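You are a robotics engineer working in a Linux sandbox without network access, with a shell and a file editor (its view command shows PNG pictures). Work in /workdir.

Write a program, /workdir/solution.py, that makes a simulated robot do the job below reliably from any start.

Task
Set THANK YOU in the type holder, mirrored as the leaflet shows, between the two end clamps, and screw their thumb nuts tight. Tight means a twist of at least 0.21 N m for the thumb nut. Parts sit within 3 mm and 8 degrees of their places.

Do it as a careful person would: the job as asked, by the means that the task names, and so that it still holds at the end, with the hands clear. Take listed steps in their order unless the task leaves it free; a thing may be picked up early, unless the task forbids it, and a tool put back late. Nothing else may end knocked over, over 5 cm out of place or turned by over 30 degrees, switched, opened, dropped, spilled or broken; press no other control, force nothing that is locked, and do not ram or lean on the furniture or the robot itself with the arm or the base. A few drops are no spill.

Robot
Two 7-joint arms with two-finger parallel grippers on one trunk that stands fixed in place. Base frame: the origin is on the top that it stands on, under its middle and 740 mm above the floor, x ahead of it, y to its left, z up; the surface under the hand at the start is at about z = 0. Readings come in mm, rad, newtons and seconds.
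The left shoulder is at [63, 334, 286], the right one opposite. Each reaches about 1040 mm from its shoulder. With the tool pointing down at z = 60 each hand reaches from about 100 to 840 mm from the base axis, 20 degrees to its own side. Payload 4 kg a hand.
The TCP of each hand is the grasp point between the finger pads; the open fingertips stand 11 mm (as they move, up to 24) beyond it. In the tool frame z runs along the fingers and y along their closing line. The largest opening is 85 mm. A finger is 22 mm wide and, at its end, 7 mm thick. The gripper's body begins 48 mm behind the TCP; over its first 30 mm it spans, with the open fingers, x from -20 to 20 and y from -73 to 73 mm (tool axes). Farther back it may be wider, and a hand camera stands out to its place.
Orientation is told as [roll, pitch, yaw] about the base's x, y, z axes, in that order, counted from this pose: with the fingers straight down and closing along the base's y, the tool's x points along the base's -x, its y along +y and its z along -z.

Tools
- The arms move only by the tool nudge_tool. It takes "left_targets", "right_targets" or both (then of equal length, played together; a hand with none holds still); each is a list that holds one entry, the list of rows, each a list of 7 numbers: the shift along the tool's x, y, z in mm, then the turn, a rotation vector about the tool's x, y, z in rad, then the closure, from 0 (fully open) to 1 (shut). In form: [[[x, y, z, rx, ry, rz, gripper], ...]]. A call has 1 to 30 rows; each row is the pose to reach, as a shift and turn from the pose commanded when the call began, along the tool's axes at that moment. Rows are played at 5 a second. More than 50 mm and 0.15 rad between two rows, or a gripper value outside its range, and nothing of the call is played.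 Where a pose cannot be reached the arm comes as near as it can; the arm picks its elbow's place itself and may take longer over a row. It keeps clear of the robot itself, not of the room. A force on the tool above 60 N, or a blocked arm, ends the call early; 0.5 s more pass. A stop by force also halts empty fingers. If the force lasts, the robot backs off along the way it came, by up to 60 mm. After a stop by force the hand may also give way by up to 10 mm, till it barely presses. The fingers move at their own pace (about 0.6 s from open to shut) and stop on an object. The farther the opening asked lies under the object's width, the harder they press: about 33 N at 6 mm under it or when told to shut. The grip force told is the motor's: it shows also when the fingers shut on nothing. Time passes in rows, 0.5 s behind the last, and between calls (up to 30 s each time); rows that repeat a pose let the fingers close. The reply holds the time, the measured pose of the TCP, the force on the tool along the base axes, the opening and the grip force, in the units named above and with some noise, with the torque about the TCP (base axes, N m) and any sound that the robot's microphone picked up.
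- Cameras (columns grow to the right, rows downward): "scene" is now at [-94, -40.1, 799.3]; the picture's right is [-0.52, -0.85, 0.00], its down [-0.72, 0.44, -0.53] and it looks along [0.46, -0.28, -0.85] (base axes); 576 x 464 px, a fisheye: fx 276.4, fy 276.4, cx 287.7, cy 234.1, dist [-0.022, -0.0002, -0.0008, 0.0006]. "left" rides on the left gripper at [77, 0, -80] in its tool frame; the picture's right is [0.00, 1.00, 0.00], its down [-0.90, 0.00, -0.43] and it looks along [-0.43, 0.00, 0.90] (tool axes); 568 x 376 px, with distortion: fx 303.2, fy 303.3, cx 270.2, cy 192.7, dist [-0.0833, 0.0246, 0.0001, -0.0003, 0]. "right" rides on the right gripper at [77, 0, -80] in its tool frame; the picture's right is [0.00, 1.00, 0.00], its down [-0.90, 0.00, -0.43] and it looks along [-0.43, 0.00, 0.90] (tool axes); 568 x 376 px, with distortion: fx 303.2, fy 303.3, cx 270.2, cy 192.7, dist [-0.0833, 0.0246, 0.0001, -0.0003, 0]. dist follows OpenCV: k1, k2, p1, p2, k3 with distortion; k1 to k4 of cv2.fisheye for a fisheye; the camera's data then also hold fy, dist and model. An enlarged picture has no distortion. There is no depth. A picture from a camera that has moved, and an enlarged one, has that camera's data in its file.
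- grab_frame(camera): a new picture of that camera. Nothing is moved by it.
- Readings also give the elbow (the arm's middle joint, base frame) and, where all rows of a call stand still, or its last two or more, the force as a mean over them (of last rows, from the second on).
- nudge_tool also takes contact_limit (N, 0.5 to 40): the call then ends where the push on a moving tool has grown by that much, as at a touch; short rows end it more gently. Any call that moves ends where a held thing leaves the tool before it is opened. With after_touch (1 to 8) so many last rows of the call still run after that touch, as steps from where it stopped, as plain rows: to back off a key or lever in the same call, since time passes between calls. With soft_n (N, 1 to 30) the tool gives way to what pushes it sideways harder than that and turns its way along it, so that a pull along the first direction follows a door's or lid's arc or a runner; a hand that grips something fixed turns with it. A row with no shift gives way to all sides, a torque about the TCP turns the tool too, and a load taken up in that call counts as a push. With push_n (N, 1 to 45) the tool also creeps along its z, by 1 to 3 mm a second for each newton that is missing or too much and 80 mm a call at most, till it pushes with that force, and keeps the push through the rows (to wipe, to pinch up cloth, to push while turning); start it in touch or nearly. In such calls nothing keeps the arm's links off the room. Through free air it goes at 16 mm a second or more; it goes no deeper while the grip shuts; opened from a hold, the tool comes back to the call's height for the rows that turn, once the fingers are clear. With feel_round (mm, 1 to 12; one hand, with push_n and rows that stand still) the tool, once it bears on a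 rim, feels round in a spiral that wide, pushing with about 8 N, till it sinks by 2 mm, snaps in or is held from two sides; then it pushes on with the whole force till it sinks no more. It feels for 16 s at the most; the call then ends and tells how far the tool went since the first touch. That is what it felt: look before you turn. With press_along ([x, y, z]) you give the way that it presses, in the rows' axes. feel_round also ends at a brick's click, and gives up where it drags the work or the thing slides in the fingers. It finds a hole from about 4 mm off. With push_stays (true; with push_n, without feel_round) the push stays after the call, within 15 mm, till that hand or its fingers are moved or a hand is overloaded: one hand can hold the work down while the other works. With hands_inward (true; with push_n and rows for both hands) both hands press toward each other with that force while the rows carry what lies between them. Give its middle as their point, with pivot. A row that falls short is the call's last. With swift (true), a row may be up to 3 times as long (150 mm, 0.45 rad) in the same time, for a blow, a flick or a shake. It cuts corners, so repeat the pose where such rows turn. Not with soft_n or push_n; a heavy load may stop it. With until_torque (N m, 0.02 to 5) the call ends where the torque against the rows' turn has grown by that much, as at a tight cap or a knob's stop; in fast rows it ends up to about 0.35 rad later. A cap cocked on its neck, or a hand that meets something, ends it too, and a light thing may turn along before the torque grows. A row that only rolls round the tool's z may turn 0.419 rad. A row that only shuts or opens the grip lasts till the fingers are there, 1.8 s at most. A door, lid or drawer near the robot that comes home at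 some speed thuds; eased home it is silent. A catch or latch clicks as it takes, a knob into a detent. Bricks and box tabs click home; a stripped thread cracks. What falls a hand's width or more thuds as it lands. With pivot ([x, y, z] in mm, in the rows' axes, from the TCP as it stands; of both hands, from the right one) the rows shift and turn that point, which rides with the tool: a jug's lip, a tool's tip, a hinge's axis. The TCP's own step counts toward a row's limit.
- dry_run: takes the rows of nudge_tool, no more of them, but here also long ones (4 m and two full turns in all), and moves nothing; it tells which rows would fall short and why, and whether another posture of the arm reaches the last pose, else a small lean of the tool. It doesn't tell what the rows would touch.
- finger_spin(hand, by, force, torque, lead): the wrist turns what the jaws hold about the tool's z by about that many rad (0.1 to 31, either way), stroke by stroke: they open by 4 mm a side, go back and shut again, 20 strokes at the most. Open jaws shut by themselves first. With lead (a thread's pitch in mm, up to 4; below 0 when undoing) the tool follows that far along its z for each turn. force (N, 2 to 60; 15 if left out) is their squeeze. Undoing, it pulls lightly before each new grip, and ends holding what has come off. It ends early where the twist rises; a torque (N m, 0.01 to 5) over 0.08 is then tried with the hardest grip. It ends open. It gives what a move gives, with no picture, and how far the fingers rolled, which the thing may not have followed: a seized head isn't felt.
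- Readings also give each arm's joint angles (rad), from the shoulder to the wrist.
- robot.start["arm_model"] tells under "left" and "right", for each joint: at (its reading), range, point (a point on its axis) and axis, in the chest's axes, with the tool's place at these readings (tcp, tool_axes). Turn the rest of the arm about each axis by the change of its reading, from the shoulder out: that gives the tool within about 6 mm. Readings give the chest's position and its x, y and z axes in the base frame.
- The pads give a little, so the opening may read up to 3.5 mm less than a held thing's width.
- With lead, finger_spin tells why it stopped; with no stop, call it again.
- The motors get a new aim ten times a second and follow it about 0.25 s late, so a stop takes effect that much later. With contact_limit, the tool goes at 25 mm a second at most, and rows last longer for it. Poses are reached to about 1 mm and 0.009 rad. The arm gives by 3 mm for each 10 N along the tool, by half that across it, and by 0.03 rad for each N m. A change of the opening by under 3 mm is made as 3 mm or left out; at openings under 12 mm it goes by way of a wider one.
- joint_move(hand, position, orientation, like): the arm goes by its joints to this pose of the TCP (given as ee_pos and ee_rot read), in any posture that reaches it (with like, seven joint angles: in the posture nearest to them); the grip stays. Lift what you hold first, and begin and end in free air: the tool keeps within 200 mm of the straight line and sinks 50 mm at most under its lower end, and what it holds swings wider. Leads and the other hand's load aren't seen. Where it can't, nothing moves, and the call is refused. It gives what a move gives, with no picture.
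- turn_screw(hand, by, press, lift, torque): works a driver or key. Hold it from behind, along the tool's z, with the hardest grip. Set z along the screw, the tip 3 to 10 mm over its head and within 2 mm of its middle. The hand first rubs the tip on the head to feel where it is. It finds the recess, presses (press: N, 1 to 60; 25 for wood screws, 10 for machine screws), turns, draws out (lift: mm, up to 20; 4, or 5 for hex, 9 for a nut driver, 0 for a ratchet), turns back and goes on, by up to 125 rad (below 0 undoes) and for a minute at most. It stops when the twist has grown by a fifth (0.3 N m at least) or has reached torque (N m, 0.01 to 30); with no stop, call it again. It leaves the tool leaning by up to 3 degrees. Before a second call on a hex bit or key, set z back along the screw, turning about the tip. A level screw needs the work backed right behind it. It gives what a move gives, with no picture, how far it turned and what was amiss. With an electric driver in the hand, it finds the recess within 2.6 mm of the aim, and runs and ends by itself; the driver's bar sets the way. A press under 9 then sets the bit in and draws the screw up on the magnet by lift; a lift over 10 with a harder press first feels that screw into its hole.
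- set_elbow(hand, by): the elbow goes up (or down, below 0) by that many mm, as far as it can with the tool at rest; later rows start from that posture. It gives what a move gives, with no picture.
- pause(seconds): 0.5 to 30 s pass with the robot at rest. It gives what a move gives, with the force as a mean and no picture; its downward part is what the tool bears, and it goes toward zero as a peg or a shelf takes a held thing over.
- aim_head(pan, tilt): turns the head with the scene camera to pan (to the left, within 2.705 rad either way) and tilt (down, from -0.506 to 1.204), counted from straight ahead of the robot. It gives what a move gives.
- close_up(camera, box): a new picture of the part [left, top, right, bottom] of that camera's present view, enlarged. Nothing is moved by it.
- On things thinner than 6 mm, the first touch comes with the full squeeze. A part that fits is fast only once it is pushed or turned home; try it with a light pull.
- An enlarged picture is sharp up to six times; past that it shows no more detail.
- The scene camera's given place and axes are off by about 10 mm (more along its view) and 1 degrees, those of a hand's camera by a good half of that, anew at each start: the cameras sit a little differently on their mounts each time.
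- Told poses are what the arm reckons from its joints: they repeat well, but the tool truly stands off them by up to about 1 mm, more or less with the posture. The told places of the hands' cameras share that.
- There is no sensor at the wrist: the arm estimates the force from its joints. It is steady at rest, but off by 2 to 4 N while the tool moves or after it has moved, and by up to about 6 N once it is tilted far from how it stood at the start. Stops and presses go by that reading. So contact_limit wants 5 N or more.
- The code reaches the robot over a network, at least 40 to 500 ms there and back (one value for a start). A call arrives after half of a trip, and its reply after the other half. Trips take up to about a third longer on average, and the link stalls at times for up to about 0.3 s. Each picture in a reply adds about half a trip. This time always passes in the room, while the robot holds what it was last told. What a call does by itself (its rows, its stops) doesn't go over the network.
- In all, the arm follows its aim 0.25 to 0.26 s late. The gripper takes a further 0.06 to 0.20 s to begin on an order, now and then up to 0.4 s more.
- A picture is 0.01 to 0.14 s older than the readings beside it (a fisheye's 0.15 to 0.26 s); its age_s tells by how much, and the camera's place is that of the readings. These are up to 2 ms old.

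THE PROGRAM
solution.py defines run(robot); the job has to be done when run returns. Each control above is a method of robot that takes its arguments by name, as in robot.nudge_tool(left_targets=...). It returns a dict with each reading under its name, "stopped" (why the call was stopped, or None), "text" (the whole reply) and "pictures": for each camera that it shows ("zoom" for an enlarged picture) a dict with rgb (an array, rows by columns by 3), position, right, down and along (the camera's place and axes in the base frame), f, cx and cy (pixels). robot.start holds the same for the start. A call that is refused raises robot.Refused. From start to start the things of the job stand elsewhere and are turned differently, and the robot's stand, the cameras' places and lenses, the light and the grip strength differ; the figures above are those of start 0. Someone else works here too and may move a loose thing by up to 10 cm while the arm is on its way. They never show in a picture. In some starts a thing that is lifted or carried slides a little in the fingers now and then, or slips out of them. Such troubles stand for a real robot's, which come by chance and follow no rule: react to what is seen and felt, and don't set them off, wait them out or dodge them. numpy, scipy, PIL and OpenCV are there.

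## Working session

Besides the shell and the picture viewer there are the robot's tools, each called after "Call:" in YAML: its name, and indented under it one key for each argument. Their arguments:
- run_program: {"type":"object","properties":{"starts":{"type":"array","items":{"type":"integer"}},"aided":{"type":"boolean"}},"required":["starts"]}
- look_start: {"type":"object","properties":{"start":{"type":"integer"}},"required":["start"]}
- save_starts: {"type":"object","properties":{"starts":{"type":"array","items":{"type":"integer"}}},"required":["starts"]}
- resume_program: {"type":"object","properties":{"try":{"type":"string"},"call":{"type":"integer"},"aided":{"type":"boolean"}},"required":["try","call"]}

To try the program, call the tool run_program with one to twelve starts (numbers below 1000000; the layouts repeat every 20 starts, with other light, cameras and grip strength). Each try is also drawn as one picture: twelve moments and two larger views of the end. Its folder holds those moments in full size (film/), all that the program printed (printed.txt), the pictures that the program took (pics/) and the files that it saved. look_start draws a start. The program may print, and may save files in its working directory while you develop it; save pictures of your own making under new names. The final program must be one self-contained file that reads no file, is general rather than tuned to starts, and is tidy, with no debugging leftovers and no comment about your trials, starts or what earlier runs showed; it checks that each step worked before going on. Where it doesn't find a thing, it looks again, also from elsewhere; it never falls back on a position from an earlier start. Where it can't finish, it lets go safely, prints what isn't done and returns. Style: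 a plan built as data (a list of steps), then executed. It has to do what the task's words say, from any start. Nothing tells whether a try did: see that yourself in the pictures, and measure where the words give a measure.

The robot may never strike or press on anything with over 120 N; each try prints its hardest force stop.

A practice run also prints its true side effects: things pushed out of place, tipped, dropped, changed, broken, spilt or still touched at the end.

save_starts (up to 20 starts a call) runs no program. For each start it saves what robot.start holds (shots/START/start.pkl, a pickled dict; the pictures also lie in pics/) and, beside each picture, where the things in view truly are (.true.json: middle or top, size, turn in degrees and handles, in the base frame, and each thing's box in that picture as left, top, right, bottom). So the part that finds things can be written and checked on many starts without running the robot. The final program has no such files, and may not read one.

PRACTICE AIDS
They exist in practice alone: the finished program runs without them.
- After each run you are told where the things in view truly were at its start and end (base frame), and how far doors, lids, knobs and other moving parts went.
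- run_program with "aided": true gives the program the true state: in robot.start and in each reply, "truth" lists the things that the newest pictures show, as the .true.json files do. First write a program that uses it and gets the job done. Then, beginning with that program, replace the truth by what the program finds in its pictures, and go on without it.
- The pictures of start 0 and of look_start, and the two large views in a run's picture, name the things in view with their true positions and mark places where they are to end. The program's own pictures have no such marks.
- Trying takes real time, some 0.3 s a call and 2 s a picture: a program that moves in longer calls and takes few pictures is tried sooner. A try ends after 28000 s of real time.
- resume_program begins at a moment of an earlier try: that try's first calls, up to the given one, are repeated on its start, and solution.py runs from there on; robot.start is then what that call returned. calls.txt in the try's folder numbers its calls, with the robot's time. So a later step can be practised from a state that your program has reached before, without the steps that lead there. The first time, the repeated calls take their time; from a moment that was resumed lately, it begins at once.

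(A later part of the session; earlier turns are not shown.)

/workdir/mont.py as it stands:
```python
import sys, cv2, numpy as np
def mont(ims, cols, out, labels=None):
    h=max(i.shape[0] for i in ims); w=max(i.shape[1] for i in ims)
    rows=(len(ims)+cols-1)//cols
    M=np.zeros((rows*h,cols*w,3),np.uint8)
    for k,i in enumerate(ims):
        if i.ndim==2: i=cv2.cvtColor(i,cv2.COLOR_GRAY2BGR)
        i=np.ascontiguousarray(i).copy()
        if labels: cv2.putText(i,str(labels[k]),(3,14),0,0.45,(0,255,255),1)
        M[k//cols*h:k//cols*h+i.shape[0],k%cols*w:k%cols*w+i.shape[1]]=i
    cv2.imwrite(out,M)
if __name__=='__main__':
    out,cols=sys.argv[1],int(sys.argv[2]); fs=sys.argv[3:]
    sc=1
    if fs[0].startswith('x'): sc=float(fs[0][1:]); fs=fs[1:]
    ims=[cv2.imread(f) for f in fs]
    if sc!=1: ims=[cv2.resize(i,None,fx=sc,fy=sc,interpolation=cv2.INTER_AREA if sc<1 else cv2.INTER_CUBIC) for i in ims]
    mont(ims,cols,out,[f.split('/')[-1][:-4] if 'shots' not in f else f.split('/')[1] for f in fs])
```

Call:
run_program:
  starts: [1]

```text
start 1: the program ran to its end; ended at 55 s after 66 calls; force stops 0; side effects: none; picture: runs/005_start1/film.png
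truly, at the start (base frame, mm): letter t block middle [558.0, -511.0, 14.0], turned -43.0 degrees; letter h block middle [414.0, 126.0, 14.0], turned 176.0 degrees; letter a block middle [231.0, -298.0, 14.0], turned 164.0 degrees; letter n block middle [403.0, 22.0, 14.0], turned 49.0 degrees; letter k block middle [170.0, -256.0, 14.0], turned 129.0 degrees; heart block middle [511.0, 297.0, 14.0], turned 58.0 degrees; letter y block middle [371.0, -354.0, 14.0], turned 92.0 degrees; letter o block middle [146.0, -52.0, 14.0], turned -169.0 degrees; letter u block middle [222.0, -238.0, 14.0], turned 91.0 degrees; heart block middle [238.0, 42.0, 14.0], turned 96.0 degrees; end clamp middle [296.0, 266.0, 5.0], turned 114.0 degrees; end clamp middle [286.0, -493.0, 5.0], turned -74.0 degrees; thumb nut middle [441.0, 216.0, 7.0], turned -88.0 degrees; thumb nut middle [400.0, -523.0, 7.0], turned -26.0 degrees; leaflet middle [560.0, -77.0, 133.0], turned -88.0 degrees
truly, at the end (base frame, mm): letter t block middle [558.0, -511.0, 14.0], turned -43.0 degrees; letter h block middle [414.0, 126.0, 14.0], turned 176.0 degrees; letter a block middle [231.0, -298.0, 14.0], turned 164.0 degrees; letter n block middle [403.0, 22.0, 14.0], turned 49.0 degrees; heart block middle [511.0, 297.0, 14.0], turned 58.0 degrees; letter y block middle [371.0, -354.0, 14.0], turned 92.0 degrees; letter o block middle [146.0, -52.0, 14.0], turned -169.0 degrees; letter u block middle [222.0, -238.0, 14.0], turned 91.0 degrees; end clamp middle [296.0, 266.0, 5.0], turned 114.0 degrees; end clamp middle [286.0, -493.0, 5.0], turned -74.0 degrees; thumb nut middle [441.0, 216.0, 7.0], turned -88.0 degrees; thumb nut middle [400.0, -523.0, 7.0], turned -26.0 degrees; leaflet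 middle [560.0, -77.0, 133.0], turned -88.0 degrees
go right [ 400 -330  200] [0 0 0] -> [400.0, -330.0, 200.3] [-0.002, -0.002, 0.0] F [0.7, -0.3, 0.3] w 85.1 None [] t 1.6 1.8
go right [ 400 -330  200] [0 0 0] -> [399.9, -330.3, 199.1] [0.0, 0.0, -0.002] F [1.2, -1.2, 1.1] w 85.1 None [] t 2.6 1.0
85.1
go right [ 400 -330  200] [0 0 0] -> [400.3, -329.3, 200.3] [0.0, 0.0, 0.0] F [-0.3, -0.4, -0.3] w 60.0 None [] t 5.9 2.0
60.0
go right [ 400 -330  200] [0 0 0] -> [400.1, -330.2, 200.2] [0.0, 0.0, -0.002] F [-0.1, 0.2, -0.1] w 33.8 None [] t 9.2 1.7
33.8
go right [ 400 -330  200] [0 0 0] -> [400.1, -330.2, 200.1] [0.0, 0.0, 0.007] F [-0.6, 0.3, 0.0] w 8.4 None [] t 12.5 2.2
8.4
go right [ 349. -148.  173.] [0 0 0] -> [349.1, -147.8, 172.8] [-0.007, -0.002, 0.0] F [1.6, 0.8, -0.9] w 85.1 None [] t 16.3 2.2
go right [ 346.4 -122.9  133.8] [0.  0.  0.8] -> [346.2, -122.6, 134.1] [0.002, 0.004, 0.801] F [-0.7, -1.4, 1.3] w 85.1 None [] t 20.9 3.1
go right [ 322.  -113.   133.8] [0.   0.   1.57] -> [321.6, -112.8, 133.2] [-0.002, -0.002, 1.574] F [1.5, -1.5, 0.6] w 85.1 None [] t 25.2 2.2
go right [ 296.2 -124.4  133.8] [0.  0.  2.4] -> [296.1, -124.2, 134.3] [0.0, -0.002, 2.401] F [2.3, -0.6, 0.3] w 85.1 None [] t 29.8 2.6
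go right [ 287.  -147.9  133.8] [0.   0.   3.14] -> [287.5, -148.4, 133.8] [0.002, -0.002, -3.14] F [2.8, 0.7, 2.7] w 85.1 None [] t 34.1 2.2
go right [322.1 -58.9 149.5] [0.   0.4  1.57] -> [321.7, -58.0, 149.5] [-0.009, 0.396, 1.565] F [0.6, -1.6, -0.2] w 85.1 None [] t 39.8 3.6
go right [ 340 -170  170] [0.  0.  0.4] -> [339.6, -170.7, 170.5] [0.003, 0.005, 0.398] F [0.1, 2.2, -0.6] w 85.1 None [] t 44.7 2.8
go right [ 346.4 -173.1  133.8] [ 0.   0.  -0.8] -> [347.0, -172.5, 133.8] [0.0, -0.011, -0.799] F [0.3, 1.0, 2.7] w 85.1 None [] t 47.4 3.3
go right [ 305.2 -148.   137.5] [ 0.  -0.4  0. ] -> [305.2, -148.1, 138.0] [0.006, -0.401, 0.002] F [2.0, 1.0, -1.6] w 85.1 None [] t 52.6 4.0
```

```bash
cd /workdir; ls . runs/005_start1; cat > vis.py <<'EOF'
import numpy as np, cv2, pickle
from scipy.spatial.transform import Rotation as Rot
from mont import mont
R0=np.diag([-1.,1,-1])
def rpy2R(r): return Rot.from_euler('xyz',r).as_matrix()@R0
def axes(p): 
    A=np.array([p['right'],p['down'],p['along']],float); U,_,V=np.linalg.svd(A); return U@V
def proj(p,X,corr=None):
    q=(np.asarray(X,float)-p['position'])@axes(p).T
    if corr is not None: q=(q-corr[:3])@Rot.from_rotvec(corr[3:6]).as_matrix()
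    uv=q[...,:2]/q[...,2:]
    if corr is not None and len(corr)>6: uv=uv*(1+corr[6])
    if p.get('model')=='radial':
        k=p['dist']; r2=(uv**2).sum(-1,keepdims=True); uv=uv*(1+k[0]*r2+k[1]*r2*r2)
    elif p.get('model')=='fisheye':
        k=p['dist']; r=np.linalg.norm(q[...,:2],axis=-1,keepdims=True); t=np.arctan2(r,q[...,2:]); uv=q[...,:2]/r*t*(1+k[0]*t**2+k[1]*t**4+k[2]*t**6+k[3]*t**8)
    return uv*p['f']+[p['cx'],p['cy']]
def rect(p,c,yaw,z,w,h,s,corr=None):
    u,v=np.meshgrid((np.arange(int(w*s))+.5)/s-w/2,h/2-(np.arange(int(h*s))+.5)/s)
    X=np.stack([c[0]+u*np.cos(yaw)-v*np.sin(yaw),c[1]+u*np.sin(yaw)+v*np.cos(yaw),0*u+z],-1)
    m=proj(p,X,corr).astype(np.float32)
    return cv2.remap(np.ascontiguousarray(p['rgb'][...,::-1]),m[...,0],m[...,1],cv2.INTER_CUBIC)
EOF
python3 - <<'EOF'
from vis import *
import glob
L=pickle.load(open(glob.glob('runs/005_start1/**/log1.pkl',recursive=True)[0],'rb'))
print([(i,l['tag']) for i,l in enumerate(L)])
mont([l['pic']['rgb'][...,::-1] for l in L if l['tag']=='fing'][1::2]+[l['pic']['rgb'][...,::-1] for l in L if l['tag']=='full'],3,'tmp/a.png')
EOF
```

```text
.:
explib.py
mont.py
pics
runs
shots
solution.py
start0
tmp

runs/005_start1:
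calls.txt
film
film.png
log1.pkl
pics
printed.txt
solution.py
[(0, 'fing'), (1, 'fing'), (2, 'fing'), (3, 'fing'), (4, 'fing'), (5, 'fing'), (6, 'fing'), (7, 'fing'), (8, 'full'), (9, 'holder'), (10, 'holder'), (11, 'holder'), (12, 'full'), (13, 'holder'), (14, 'holder'), (15, 'holder'), (16, 'full'), (17, 'holder'), (18, 'holder'), (19, 'holder'), (20, 'full'), (21, 'holder'), (22, 'holder'), (23, 'holder'), (24, 'full'), (25, 'holder'), (26, 'holder'), (27, 'holder'), (28, 'full'), (29, 'holder'), (30, 'holder'), (31, 'holder'), (32, 'full'), (33, 'holder'), (34, 'holder'), (35, 'holder'), (36, 'full'), (37, 'holder'), (38, 'holder'), (39, 'holder')]
```

View /workdir/tmp/a.png

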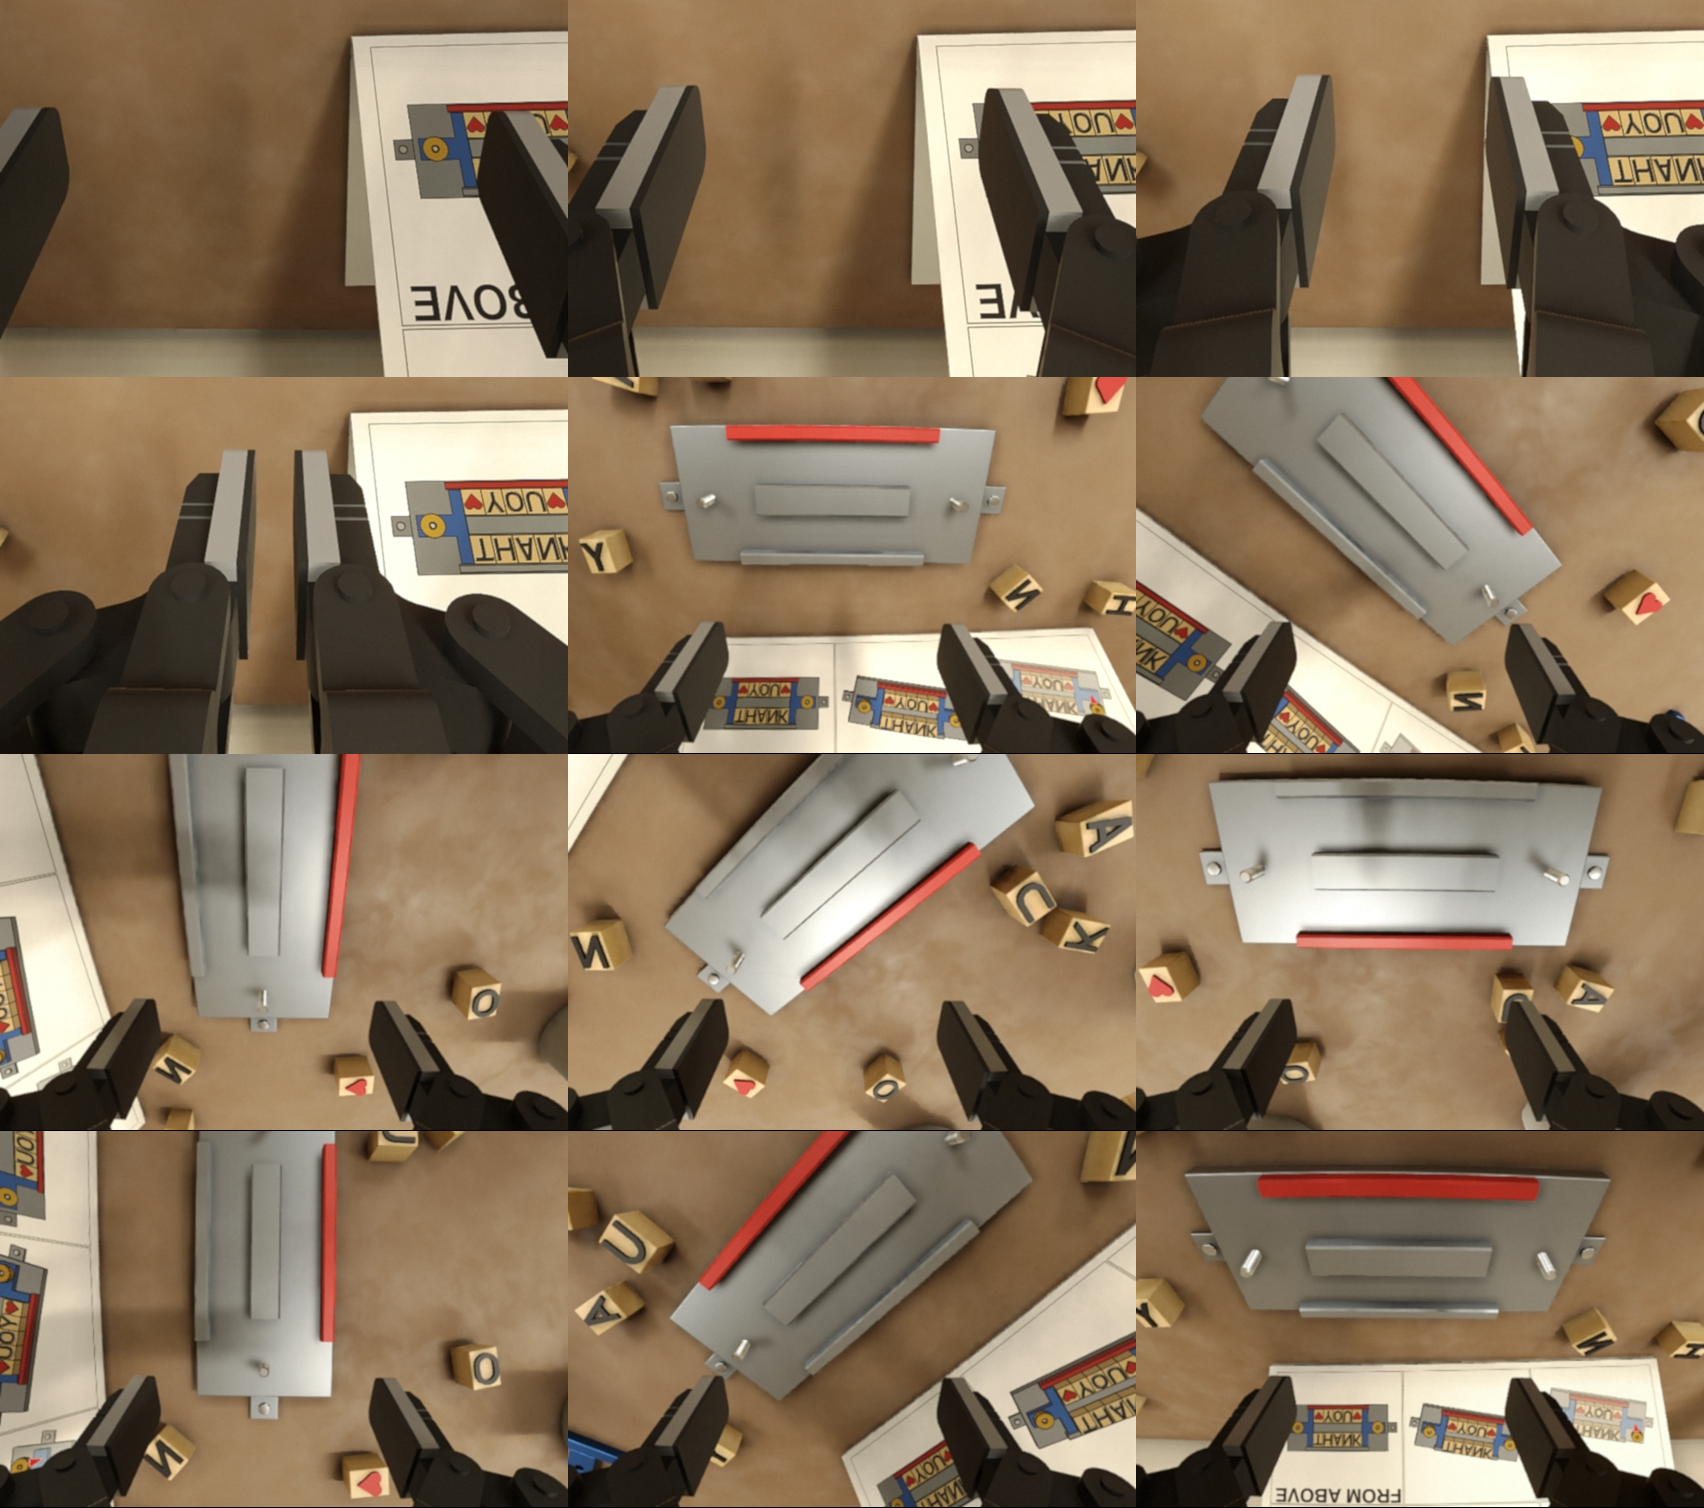

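```bash
cd /workdir; cat > tmp/ba0.py <<'EOF'
import sys; sys.path.insert(0,'/workdir')
from vis import *
from scipy.optimize import least_squares
L=pickle.load(open('runs/005_start1/log1.pkl','rb'))
obs=[(8,1,-1,103,49),(8,-1,-1,428,53),(8,1,1,125,182),(8,-1,1,403,186),(8,1,0,136,126),(8,-1,0,393,130),
(24,-1,1,74,28),(24,1,1,466,33),(24,-1,-1,106,188),(24,1,-1,429,191),(24,-1,0,110,122),(24,1,0,427,125),
(16,-1,1,198,262),(16,-1,-1,330,264),(28,-1,1,198,263),(28,-1,-1,331,265),
(36,1,-1,50,41),(36,-1,-1,474,47),(36,1,1,115,177),(36,-1,1,412,181),(36,1,0,111,140),(36,-1,0,414,143),
(32,1,-1,103,186),(32,1,1,212,268),(32,-1,1,464,50),(20,-1,1,99,169),(20,-1,-1,203,260),(20,1,-1,466,51),(12,1,1,67,40),(12,-1,1,316,266),(12,-1,-1,425,188)]
def f(x):
    r=[]
    Rz=Rot.from_euler('z',x[2]).as_matrix()
    for i,a,b,u,v in obs:
        X=np.array([a*x[3],b*x[4],x[5]]) if b else np.array([a*x[6],0,x[7]])
        r+=list(proj(L[i]['pic'],Rz@X+[x[0],x[1],0],x[8:])-[u,v])
    return np.array(r+list(x[8:11]/20))
s=least_squares(f,[322,-148,-1.57,118,52,8,95,30,0,0,0,0,0,0.]); print(s.x.round(4), np.std(s.fun))
x=s.x; np.save('tmp/ba0.npy',x)
mont([rect(L[i]['pic'],x[:2],x[2],z,300,130,2.8,x[8:]) for i,z in[(8,x[5]),(24,x[5]),(8,x[5]+8),(24,x[5]+8)]],2,'tmp/a.png')
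EOF
python3 tmp/ba0.py
```

```text
[ 3.244644e+02 -1.497601e+02 -1.573000e+00  1.243233e+02  5.540440e+01
  8.076900e+00  9.931290e+01  2.981030e+01  1.620900e+00  4.038000e+00
 -4.281500e+00  1.350000e-02  4.900000e-03 -1.250000e-02] 0.8652182512454379
```

View /workdir/tmp/a.png

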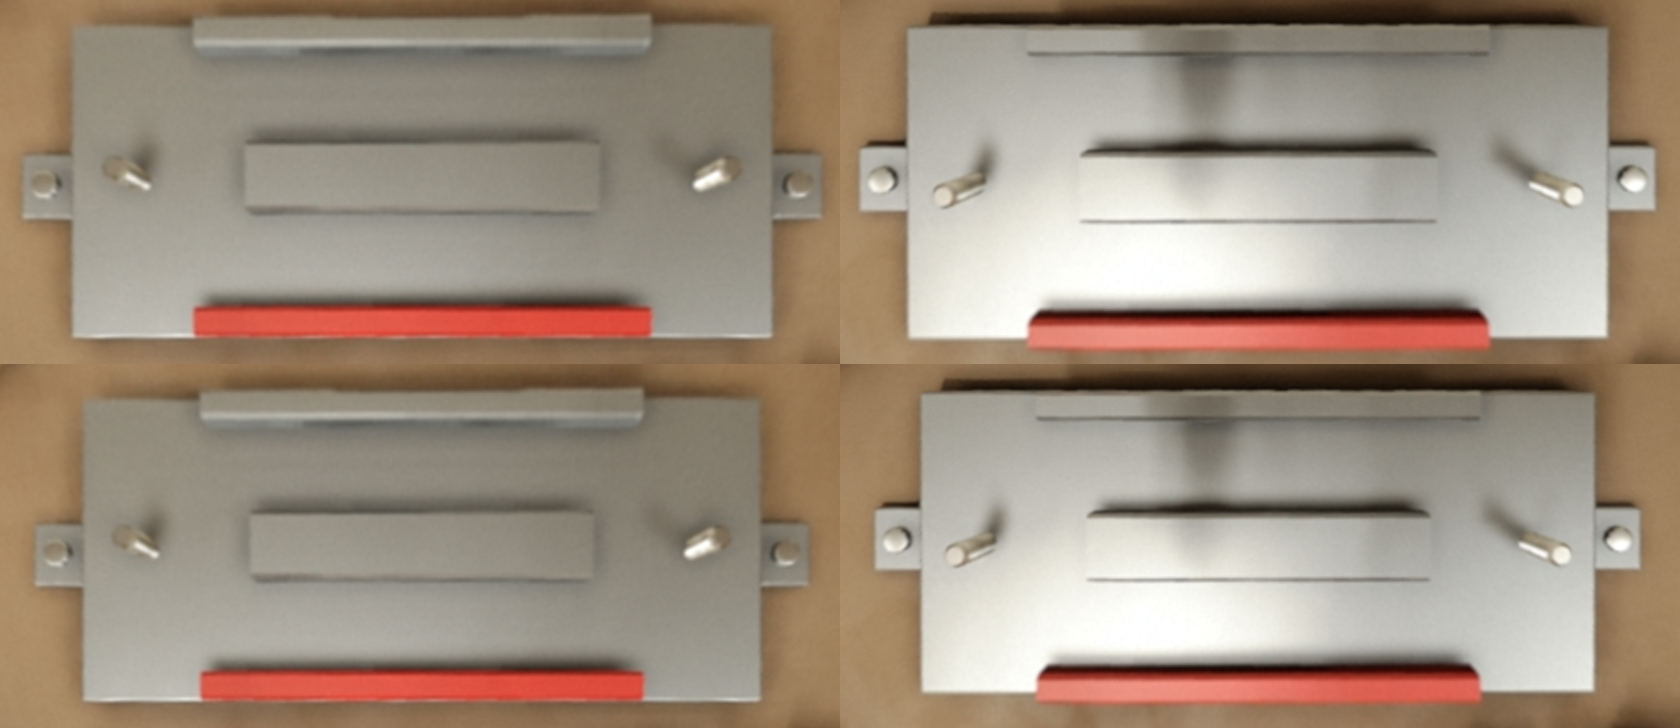

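```bash
cd /workdir; cat > tmp/ba1.py <<'EOF'
import sys; sys.path.insert(0,'/workdir')
from vis import *
from scipy.optimize import least_squares
from scipy.ndimage import map_coordinates, gaussian_filter
L=pickle.load(open('runs/005_start1/log1.pkl','rb'))
x0=np.load('tmp/ba0.npy')
# params: pose3, corr7, geometry
names=['L','W','zp','rl','ro','ri','zr','ch']
g0=[124.5,55.5,8,79,55,45.5,16,2]
def segs(g,cam):
    l,w,zp,rl,ro,ri,zr,ch=g; S=[]
    for s in(-1,1):
        # plate: silhouette edge (top edge when facing away, else top edge too)
        for a,b in((-1,-0.7),(0.7,1)):
            if s*cam[1]<w-5: S.append(((a*l,s*w,zp),(b*l,s*w,zp),'p'))
        for a,b in((-1,-0.3),(0.3,1)):
            if s*cam[0]<l-5: S.append(((s*l,a*w,zp),(s*l,b*w,zp),'p'))
    # red rail silhouette
    S.append(((-rl+3,-ro,zr if cam[1]>-ro else zp),(rl-3,-ro,zr if cam[1]>-ro else zp),'r'))
    if cam[1]>-ri: S.append(((-rl+3,-ri,zp),(rl-3,-ri,zp),'r'))
    for s in(-1,1):
        z=zr if s*cam[0]<rl else zp
        S.append(((s*rl,-ro+1,z),(s*rl,-ri-3,z),'r'))
    return S
x=np.r_[x0[:3],x0[8:],0,g0]
idx=[i for i,l in enumerate(L) if l['tag']=='holder']
def world(x,P): return np.asarray(P)@Rot.from_euler('z',x[2]).as_matrix().T+[x[0],x[1],0]
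for it,rad in enumerate([10,5,3,3]):
    O=[]
    for i in idx:
        p=L[i]['pic']; rgb=gaussian_filter(p['rgb'].astype(float),(0.7,0.7,0))
        ch={'p':rgb[...,0]-rgb[...,2],'r':rgb[...,0]-rgb[...,1]}
        cam=Rot.from_euler('z',-x[2]).apply(p['position']-[x[0],x[1],0])
        for k,(a,b,c) in enumerate(segs(x[10:],cam)):
            a,b=np.array(a),np.array(b); n=max(3,int(np.linalg.norm(b-a)/3)); t=(np.arange(n)+.5)/n
            P=proj(p,world(x,a+t[:,None]*(b-a)),x[3:10]); d=P[-1]-P[0]; nn=np.array([-d[1],d[0]])/np.linalg.norm(d)
            s=np.arange(-rad,rad+.01,.25); Q=P[:,None]+s[:,None]*nn
            ok=(Q.min((1,2))>2)&(Q[...,0].max(1)<565)&(Q[...,1].max(1)<373)
            v=map_coordinates(ch[c],[Q[...,1],Q[...,0]],order=3,mode='nearest'); gr=np.abs(np.gradient(v,axis=1)); j=gr.argmax(1)
            ok&=(j>0)&(j<len(s)-1)&(gr.max(1)>1)
            if ok.sum(): O.append((i,cam,k,t[ok],Q[np.arange(n),j][ok],nn))
    def f(y):
        x=y[:18]; r=[]
        for i,cam,k,t,Q,nn in O:
            a,b,c=segs(x[10:],cam)[k] if len(segs(x[10:],cam))==len(segs(g0,cam)) else segs(g0,cam)[k]; a,b=np.array(a),np.array(b)
            r.append((proj(L[i]['pic'],world(x,a+t[:,None]*(b-a)),x[3:10])-Q)@nn)
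        return np.concatenate(r+[[x[9]*FW,(x[12]-8)*10,(x[17]-2)]])
    FW=float(sys.argv[1])
    s=least_squares(f,x,loss='soft_l1',f_scale=0.5,x_scale='jac'); x=s.x
    print(x[:10].round(4),dict(zip(names,x[10:].round(2).tolist())),np.median(abs(s.fun)).round(3))
np.save('tmp/ba1.npy',x)
k=0; res={}
for i,cam,kk,t,Q,nn in O: res.setdefault(i,[]).append(round(float(np.median(s.fun[k:k+len(t)])),1)); k+=len(t)
print(res)
EOF
python3 tmp/ba1.py 1 | tail -3;  python3 tmp/ba1.py 100000 | tail -3
```

```text
[ 3.235426e+02 -1.499112e+02 -1.573900e+00  1.439800e+00  9.865000e-01
 -5.049000e+00  6.200000e-03  6.200000e-03 -1.000000e-02 -5.700000e-03] {'L': 123.98, 'W': 55.23, 'zp': 10.26, 'rl': 81.15, 'ro': 55.93, 'ri': 45.63, 'zr': 12.3, 'ch': 2.0} 0.314
{9: [0.2, -1.1, -1.7, 0.5, 1.5], 10: [0.0, 0.7, 0.5, -1.3, 1.5], 11: [1.8, 1.9, -0.1, 0.7, -1.3], 13: [-0.2, -1.2, -0.1], 14: [-2.2, -0.8, -1.0, 0.2, 0.0], 15: [-2.2, -1.3, -0.6, 0.3, -1.2, -0.1, 0.0], 17: [0.3, 0.3], 18: [0.3, 0.3], 19: [1.8, -2.5, -2.6, 0.0, -0.2, 0.8], 21: [-2.9, 0.2, -0.2, 0.7], 22: [0.1, -0.0, 0.0, 0.5], 23: [0.8, 0.1, -0.0, -0.2, 1.7], 25: [-0.6, 0.1, 0.3, -0.2, -0.2], 26: [0.3, -0.4, 1.3, -0.2], 27: [2.4, 1.7, 0.3, -0.4, 1.1], 29: [1.1, -0.3, -0.3], 30: [-0.3, -0.1], 31: [0.4, -0.5, -0.5, -0.5, -0.3], 33: [-1.9, 0.7, 1.7, 1.0, -0.7, 0.5, 0.0], 34: [-2.0, 1.2, -0.6, 0.5, -0.2], 35: [0.6, -0.3, 0.8], 37: [-1.8, 0.4, -0.7, 0.1, -0.9], 38: [-1.8, -0.0], 39: [-0.2, 0.4, -0.0, 1.1]}
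[ 3.234001e+02 -1.498925e+02 -1.573800e+00  1.408100e+00  2.655000e-01
 -4.573400e+00  5.000000e-03  6.300000e-03 -1.010000e-02 -0.000000e+00] {'L': 123.17, 'W': 55.09, 'zp': 9.9, 'rl': 80.58, 'ro': 55.4, 'ri': 45.21, 'zr': 12.04, 'ch': 2.0} 0.364
{9: [0.1, -1.2, -1.7, 0.5, 1.4], 10: [0.2, 0.9, 0.6, -1.3, 1.4], 11: [2.0, 2.0, 0.1, 0.7, -1.3], 13: [-0.4, -1.6, -0.3], 14: [-1.1, -0.8, -1.1, 0.2, 0.1], 15: [-1.2, -1.2, -0.7, 0.1, -1.2, 0.1, 0.0], 17: [0.3, 0.3], 18: [0.3, 0.3], 19: [3.3, -2.6, -2.4, 0.1, 0.0, 0.9], 21: [-0.0, 0.5, -0.3, 0.6], 22: [0.1, -0.0, -0.2, 0.3], 23: [0.6, 0.1, -0.0, -0.1, 1.7], 25: [-0.5, 0.1, 0.2, -0.4, -0.2], 26: [0.2, -0.4, 1.2, -0.2], 27: [2.2, 1.8, 0.2, -0.4, 1.2], 29: [2.6, -0.2, -0.1], 30: [-0.2, -0.1], 31: [1.4, -0.5, -0.4, -0.6, -0.3], 33: [-0.8, 0.6, 1.7, 1.1, -0.7, 0.6, -0.0], 34: [-1.0, 1.2, -0.7, 0.5, -0.0], 35: [0.5, -0.6, 0.7], 37: [-1.7, 0.4, -0.5, 0.1, -1.2], 38: [-1.4, -0.0], 39: [-0.0, 0.3, -0.0, 1.1]}
```

```bash
cd /workdir; python3 - <<'EOF'
from vis import *
L=pickle.load(open('runs/005_start1/log1.pkl','rb'))
mont([L[i]['pic']['rgb'][...,::-1] for i in (19,23,27,29,33,39)],3,'tmp/a.png')
for i in (19,23,27,29,33,39): print(L[i]['box'],L[i]['pic']['f'])
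EOF
```

```text
[184, 166, 355, 284] 955.4
[79, 88, 288, 281] 569.6
[38, 17, 222, 201] 584.2
[193, 0, 348, 72] 1071.1
[85, 92, 293, 283] 576.7
[312, 22, 522, 183] 661.4
```

View /workdir/tmp/a.png

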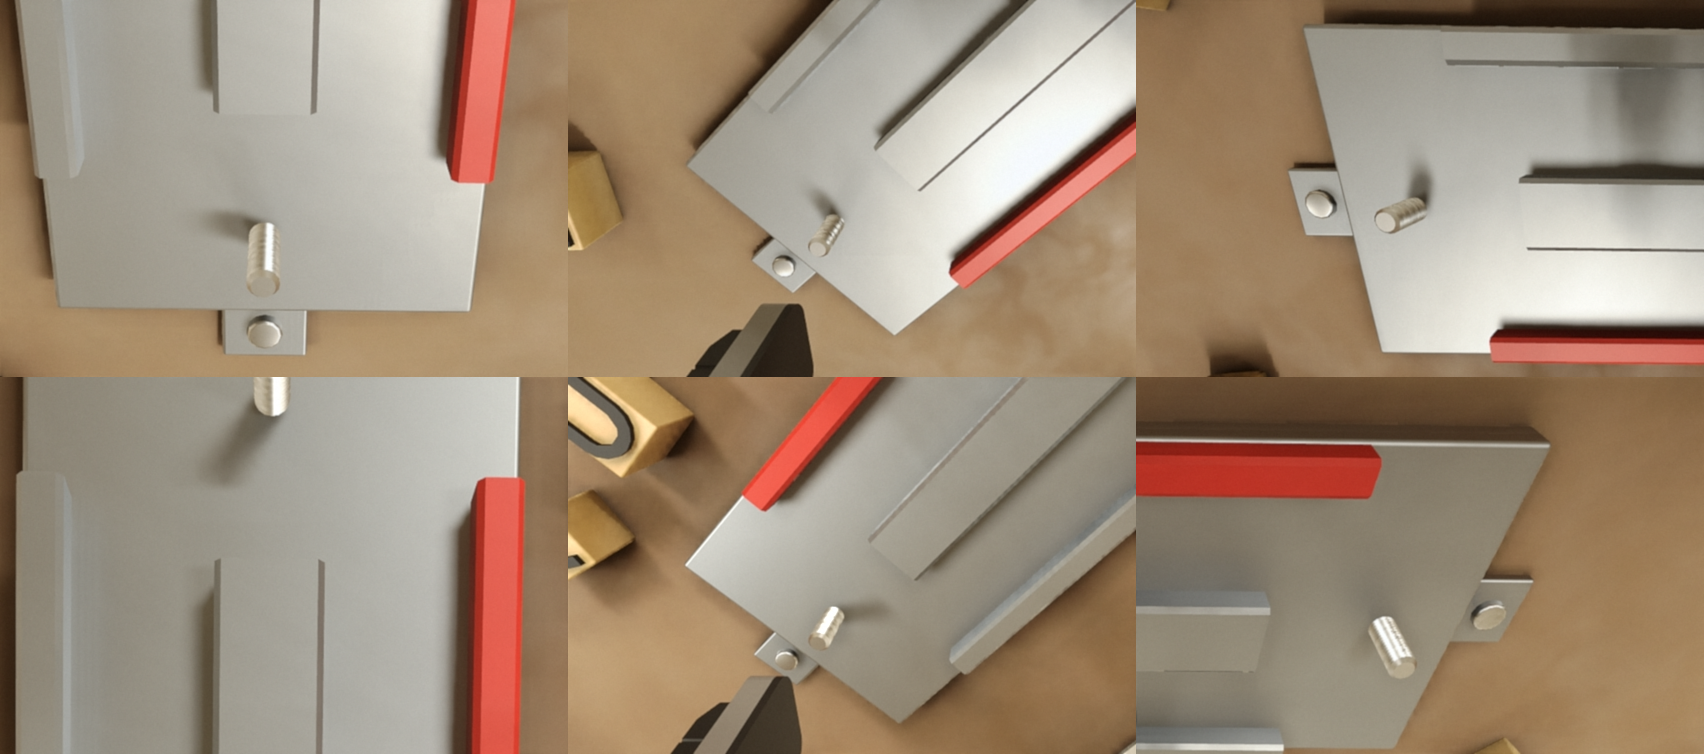

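```bash
cd /workdir; cat > tmp/ba2.py <<'EOF'
import sys; sys.path.insert(0,'/workdir')
from vis import *
from scipy.optimize import least_squares
from scipy.ndimage import map_coordinates, gaussian_filter
L=pickle.load(open('runs/005_start1/log1.pkl','rb'))
G=dict(L=124,W=55.5,zp=8,rl=80,ro=54,ri=45,zr=16,ch=2,cz=2,bl=61,bw=12,zb=16,bc=2,bz=2)
names=list(G)
def prisms(g):
    g=dict(zip(names,g)); o=[]
    def prof(y0,y1,z0,z1,c,cz): return [(y0,z0),(y1,z0),(y1,z1-cz),(y1-c,z1),(y0+c,z1),(y0,z1-cz)]
    o.append((g['L'],[(-g['W'],0),(g['W'],0),(g['W'],g['zp']),(-g['W'],g['zp'])]))
    o.append((g['rl'],prof(-g['ro'],-g['ri'],g['zp'],g['zr'],g['ch'],g['cz'])))
    o.append((g['rl'],prof(g['ri'],g['ro'],g['zp'],g['zr'],g['ch'],g['cz'])))
    o.append((g['bl'],prof(-g['bw'],g['bw'],g['zp'],g['zb'],g['bc'],g['bz'])))
    return o
def edges(g):
    E=[]
    for k,(l,pr) in enumerate(prisms(g)):
        n=len(pr); pr=np.array(pr,float)
        N=[np.array([0,(pr[(i+1)%n]-pr[i])[1],-(pr[(i+1)%n]-pr[i])[0]]) for i in range(n)]
        for i in range(n):
            E.append((np.r_[-l,pr[i]],np.r_[l,pr[i]],N[i-1],N[i],k,i,'l'))
            for s in(-1,1): E.append((np.r_[s*l,pr[i]],np.r_[s*l,pr[(i+1)%n]],N[i],np.array([s,0,0.]),k,i,'e'))
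    return E
def hidden(g,cam,P,k):
    h=np.zeros(len(P),bool)
    for j,(l,pr) in enumerate(prisms(g)):
        if j==k or j==0: continue
        for t in np.linspace(0.3,14,12):
            d=cam-P; Q=P+d/d[:,2:]*t; pr=np.array(pr)
            h|=(abs(Q[:,0])<l+1)&(Q[:,1]>pr[:,0].min()-1)&(Q[:,1]<pr[:,0].max()+1)&(Q[:,2]<pr[:,1].max())
    return h
x1=np.load('tmp/ba0.npy')
views=[i for i,l in enumerate(L) if l['tag']=='full']
x=np.r_[x1[:3],x1[8:],0,list(G.values()),np.zeros(6*len(views))]; ng=len(G)
def P2(x,i,P):
    v=(i-8)//4; W=np.asarray(P)@Rot.from_euler('z',x[2]).as_matrix().T+[x[0],x[1],0]
    c=x[3:10].copy(); c[:6]+=x[10+ng+6*v:16+ng+6*v]
    return proj(L[i]['pic'],W,c)
idx=[i for i,l in enumerate(L) if l['tag']=='holder']
if __name__=='__main__':
  for it,rad in enumerate([6,4,3,2,2]):
    O=[]; g=x[10:10+ng]
    for i in idx:
        p=L[i]['pic']; rgb=gaussian_filter(p['rgb'].astype(float),(0.6,0.6,0))
        cam=Rot.from_euler('z',-x[2]).apply(p['position']+axes(p).T@x[3:6]-[x[0],x[1],0])
        EE=edges(g)
        for e,(a,b,n1,n2,k,ii,kind) in enumerate(EE):
            f1,f2=[(cam-a)@n/np.linalg.norm(n)/np.linalg.norm(cam-a) for n in(n1,n2)]
            if max(f1,f2)<0.0: continue
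            sil=min(f1,f2)<0
            if k==0 and (a[2]<1 or b[2]<1 or min(f1,f2)>-0.02): continue
            if not sil and min(f1,f2)<0.3: continue
            if sil and max(f1,f2)<0.25 and k!=1: continue
            if it<2 and not (k==0 or k==1 and sil): continue
            n=max(2,int(np.linalg.norm(b-a)/4)); t=(np.arange(n)+1)/(n+1); X=a+t[:,None]*(b-a)
            if np.linalg.norm(b-a)<4: continue
            P=P2(x,i,X); d=P[-1]-P[0]; nn=np.array([-d[1],d[0]])/np.linalg.norm(d)
            s=np.arange(-rad,rad+.01,.25); Q=P[:,None]+s[:,None]*nn
            ok=(Q.min((1,2))>2)&(Q[...,0].max(1)<565)&(Q[...,1].max(1)<373)&~hidden(g,cam,X,k)
            if k==0 and kind=='e': ok&=abs(X[:,1])>16
            if not ok.any(): continue
            v=np.stack([map_coordinates(rgb[...,c],[Q[...,1],Q[...,0]],order=3,mode='nearest') for c in range(3)],-1)
            gr=np.linalg.norm(np.gradient(v,axis=1),axis=-1); j=gr.argmax(1)
            ok&=(j>0)&(j<len(s)-1)&(gr.max(1)>1.0)
            if ok.sum(): O.append((i,e,t[ok],Q[np.arange(n),j][ok],nn))
    g0=np.array(list(G.values()),float)
    def f(x):
        r=[]; EE=edges(x[10:10+ng])
        for i in idx:
            o=[o for o in O if o[0]==i]
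            if not o: continue
            X=np.concatenate([EE[e][0]+t[:,None]*(EE[e][1]-EE[e][0]) for _,e,t,Q,nn in o])
            r.append(((P2(x,i,X)-np.concatenate([q[3] for q in o]))*np.concatenate([np.tile(q[4],(len(q[2]),1)) for q in o])).sum(1))
        return np.concatenate(r+[[x[9]*float(sys.argv[1]),(x[12]-8)*20],(x[10:10+ng]-g0)*(0.3 if it>1 else 3),(x[10+ng:].reshape(-1,6)/[.4,.4,.4,.002,.002,.002]).ravel()*0.7])
    s=least_squares(f,x,loss='soft_l1',f_scale=0.5,x_scale='jac',max_nfev=15); x=s.x
    print(x[:10].round(4).tolist(),dict(zip(names,x[10:10+ng].round(2).tolist())),np.median(abs(s.fun)).round(3))
  print((x[10+ng:].reshape(-1,6)*[1,1,1,1e3,1e3,1e3]).round(1))
  np.save('tmp/ba2.npy',x)
  ims=[]
  for i in (19,29,33,39):
    im=cv2.resize(L[i]['pic']['rgb'][...,::-1],None,fx=1.5,fy=1.5,interpolation=cv2.INTER_CUBIC)
    cam=Rot.from_euler('z',-x[2]).apply(L[i]['pic']['position']-[x[0],x[1],0])
    for a,b,n1,n2,k,ii,kind in edges(x[10:10+ng]):
        if max((cam-a)@n1,(cam-a)@n2)>0:
            n=int(np.linalg.norm(b-a)/1.5)+2
            for q in P2(x,i,np.linspace(a,b,n)): cv2.circle(im,tuple(np.round((q+.5)*1.5-.5).astype(int).tolist()),0,(255,0,0),-1)
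    ims.append(im)
  mont(ims,2,'tmp/a.png')
EOF
time python3 tmp/ba2.py 10
```

```text
[324.5648, -149.7442, -1.5731, 1.6381, 3.9491, -3.9981, 0.0138, 0.0052, -0.0117, 0.0014] {'L': 124.42, 'W': 55.29, 'zp': 8.23, 'rl': 78.67, 'ro': 54.69, 'ri': 45.71, 'zr': 17.34, 'ch': 2.0, 'cz': -0.49, 'bl': 61.0, 'bw': 12.0, 'zb': 16.0, 'bc': 2.0, 'bz': 2.0} 0.701
[324.0932, -149.099, -1.5728, 2.0253, 2.6609, -3.1082, 0.0098, 0.005, -0.0113, 0.0019] {'L': 123.99, 'W': 55.44, 'zp': 8.0, 'rl': 78.0, 'ro': 54.53, 'ri': 45.49, 'zr': 17.87, 'ch': 2.0, 'cz': -0.85, 'bl': 61.0, 'bw': 12.0, 'zb': 16.0, 'bc': 2.0, 'bz': 2.0} 0.47
[323.9406, -149.7345, -1.5763, 1.7742, 3.3404, -1.6338, 0.0117, 0.0055, -0.0079, -0.0135] {'L': 125.12, 'W': 55.96, 'zp': 7.73, 'rl': 78.51, 'ro': 54.71, 'ri': 45.66, 'zr': 18.41, 'ch': 1.36, 'cz': -0.35, 'bl': 60.2, 'bw': 11.95, 'zb': 20.05, 'bc': 1.63, 'bz': 5.18} 0.432
[323.8539, -149.4967, -1.5726, 1.5999, 5.645, -3.6565, 0.0167, 0.0075, -0.0112, -0.0197] {'L': 127.26, 'W': 56.91, 'zp': 8.0, 'rl': 79.76, 'ro': 55.59, 'ri': 46.3, 'zr': 19.13, 'ch': 1.32, 'cz': -0.08, 'bl': 61.35, 'bw': 12.06, 'zb': 19.93, 'bc': 1.67, 'bz': 1.22} 0.302
[323.9256, -149.8081, -1.5726, 1.0324, 4.6678, -3.939, 0.0138, 0.0086, -0.0107, -0.0169] {'L': 126.92, 'W': 56.79, 'zp': 8.0, 'rl': 79.63, 'ro': 55.65, 'ri': 46.15, 'zr': 18.87, 'ch': 1.32, 'cz': 0.15, 'bl': 61.08, 'bw': 12.2, 'zb': 20.29, 'bc': 1.58, 'bz': 2.48} 0.264
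[[ 0.4  1.2  0.1  6.4 -1.9 -0.2]
 [-0.2  0.2 -0.1  3.1  1.3  2. ]
 [-0.5  0.4 -0.4  1.8  5.4  2.7]
 [-0.2 -0.3 -0.  -2.4  4.1 -0.8]
 [ 0.6  0.2  0.1 -1.3 -1.8 -0.7]
 [ 0.2 -0.1  0.6 -3.8  0.2 -0.4]
 [-0.2 -0.4  0.2  1.  -1.6 -1.7]
 [ 0.1 -1.8 -0.7 -1.7 -0.6  0.7]]
real	0m53.578s
user	0m58.949s
sys	0m0.248s
```

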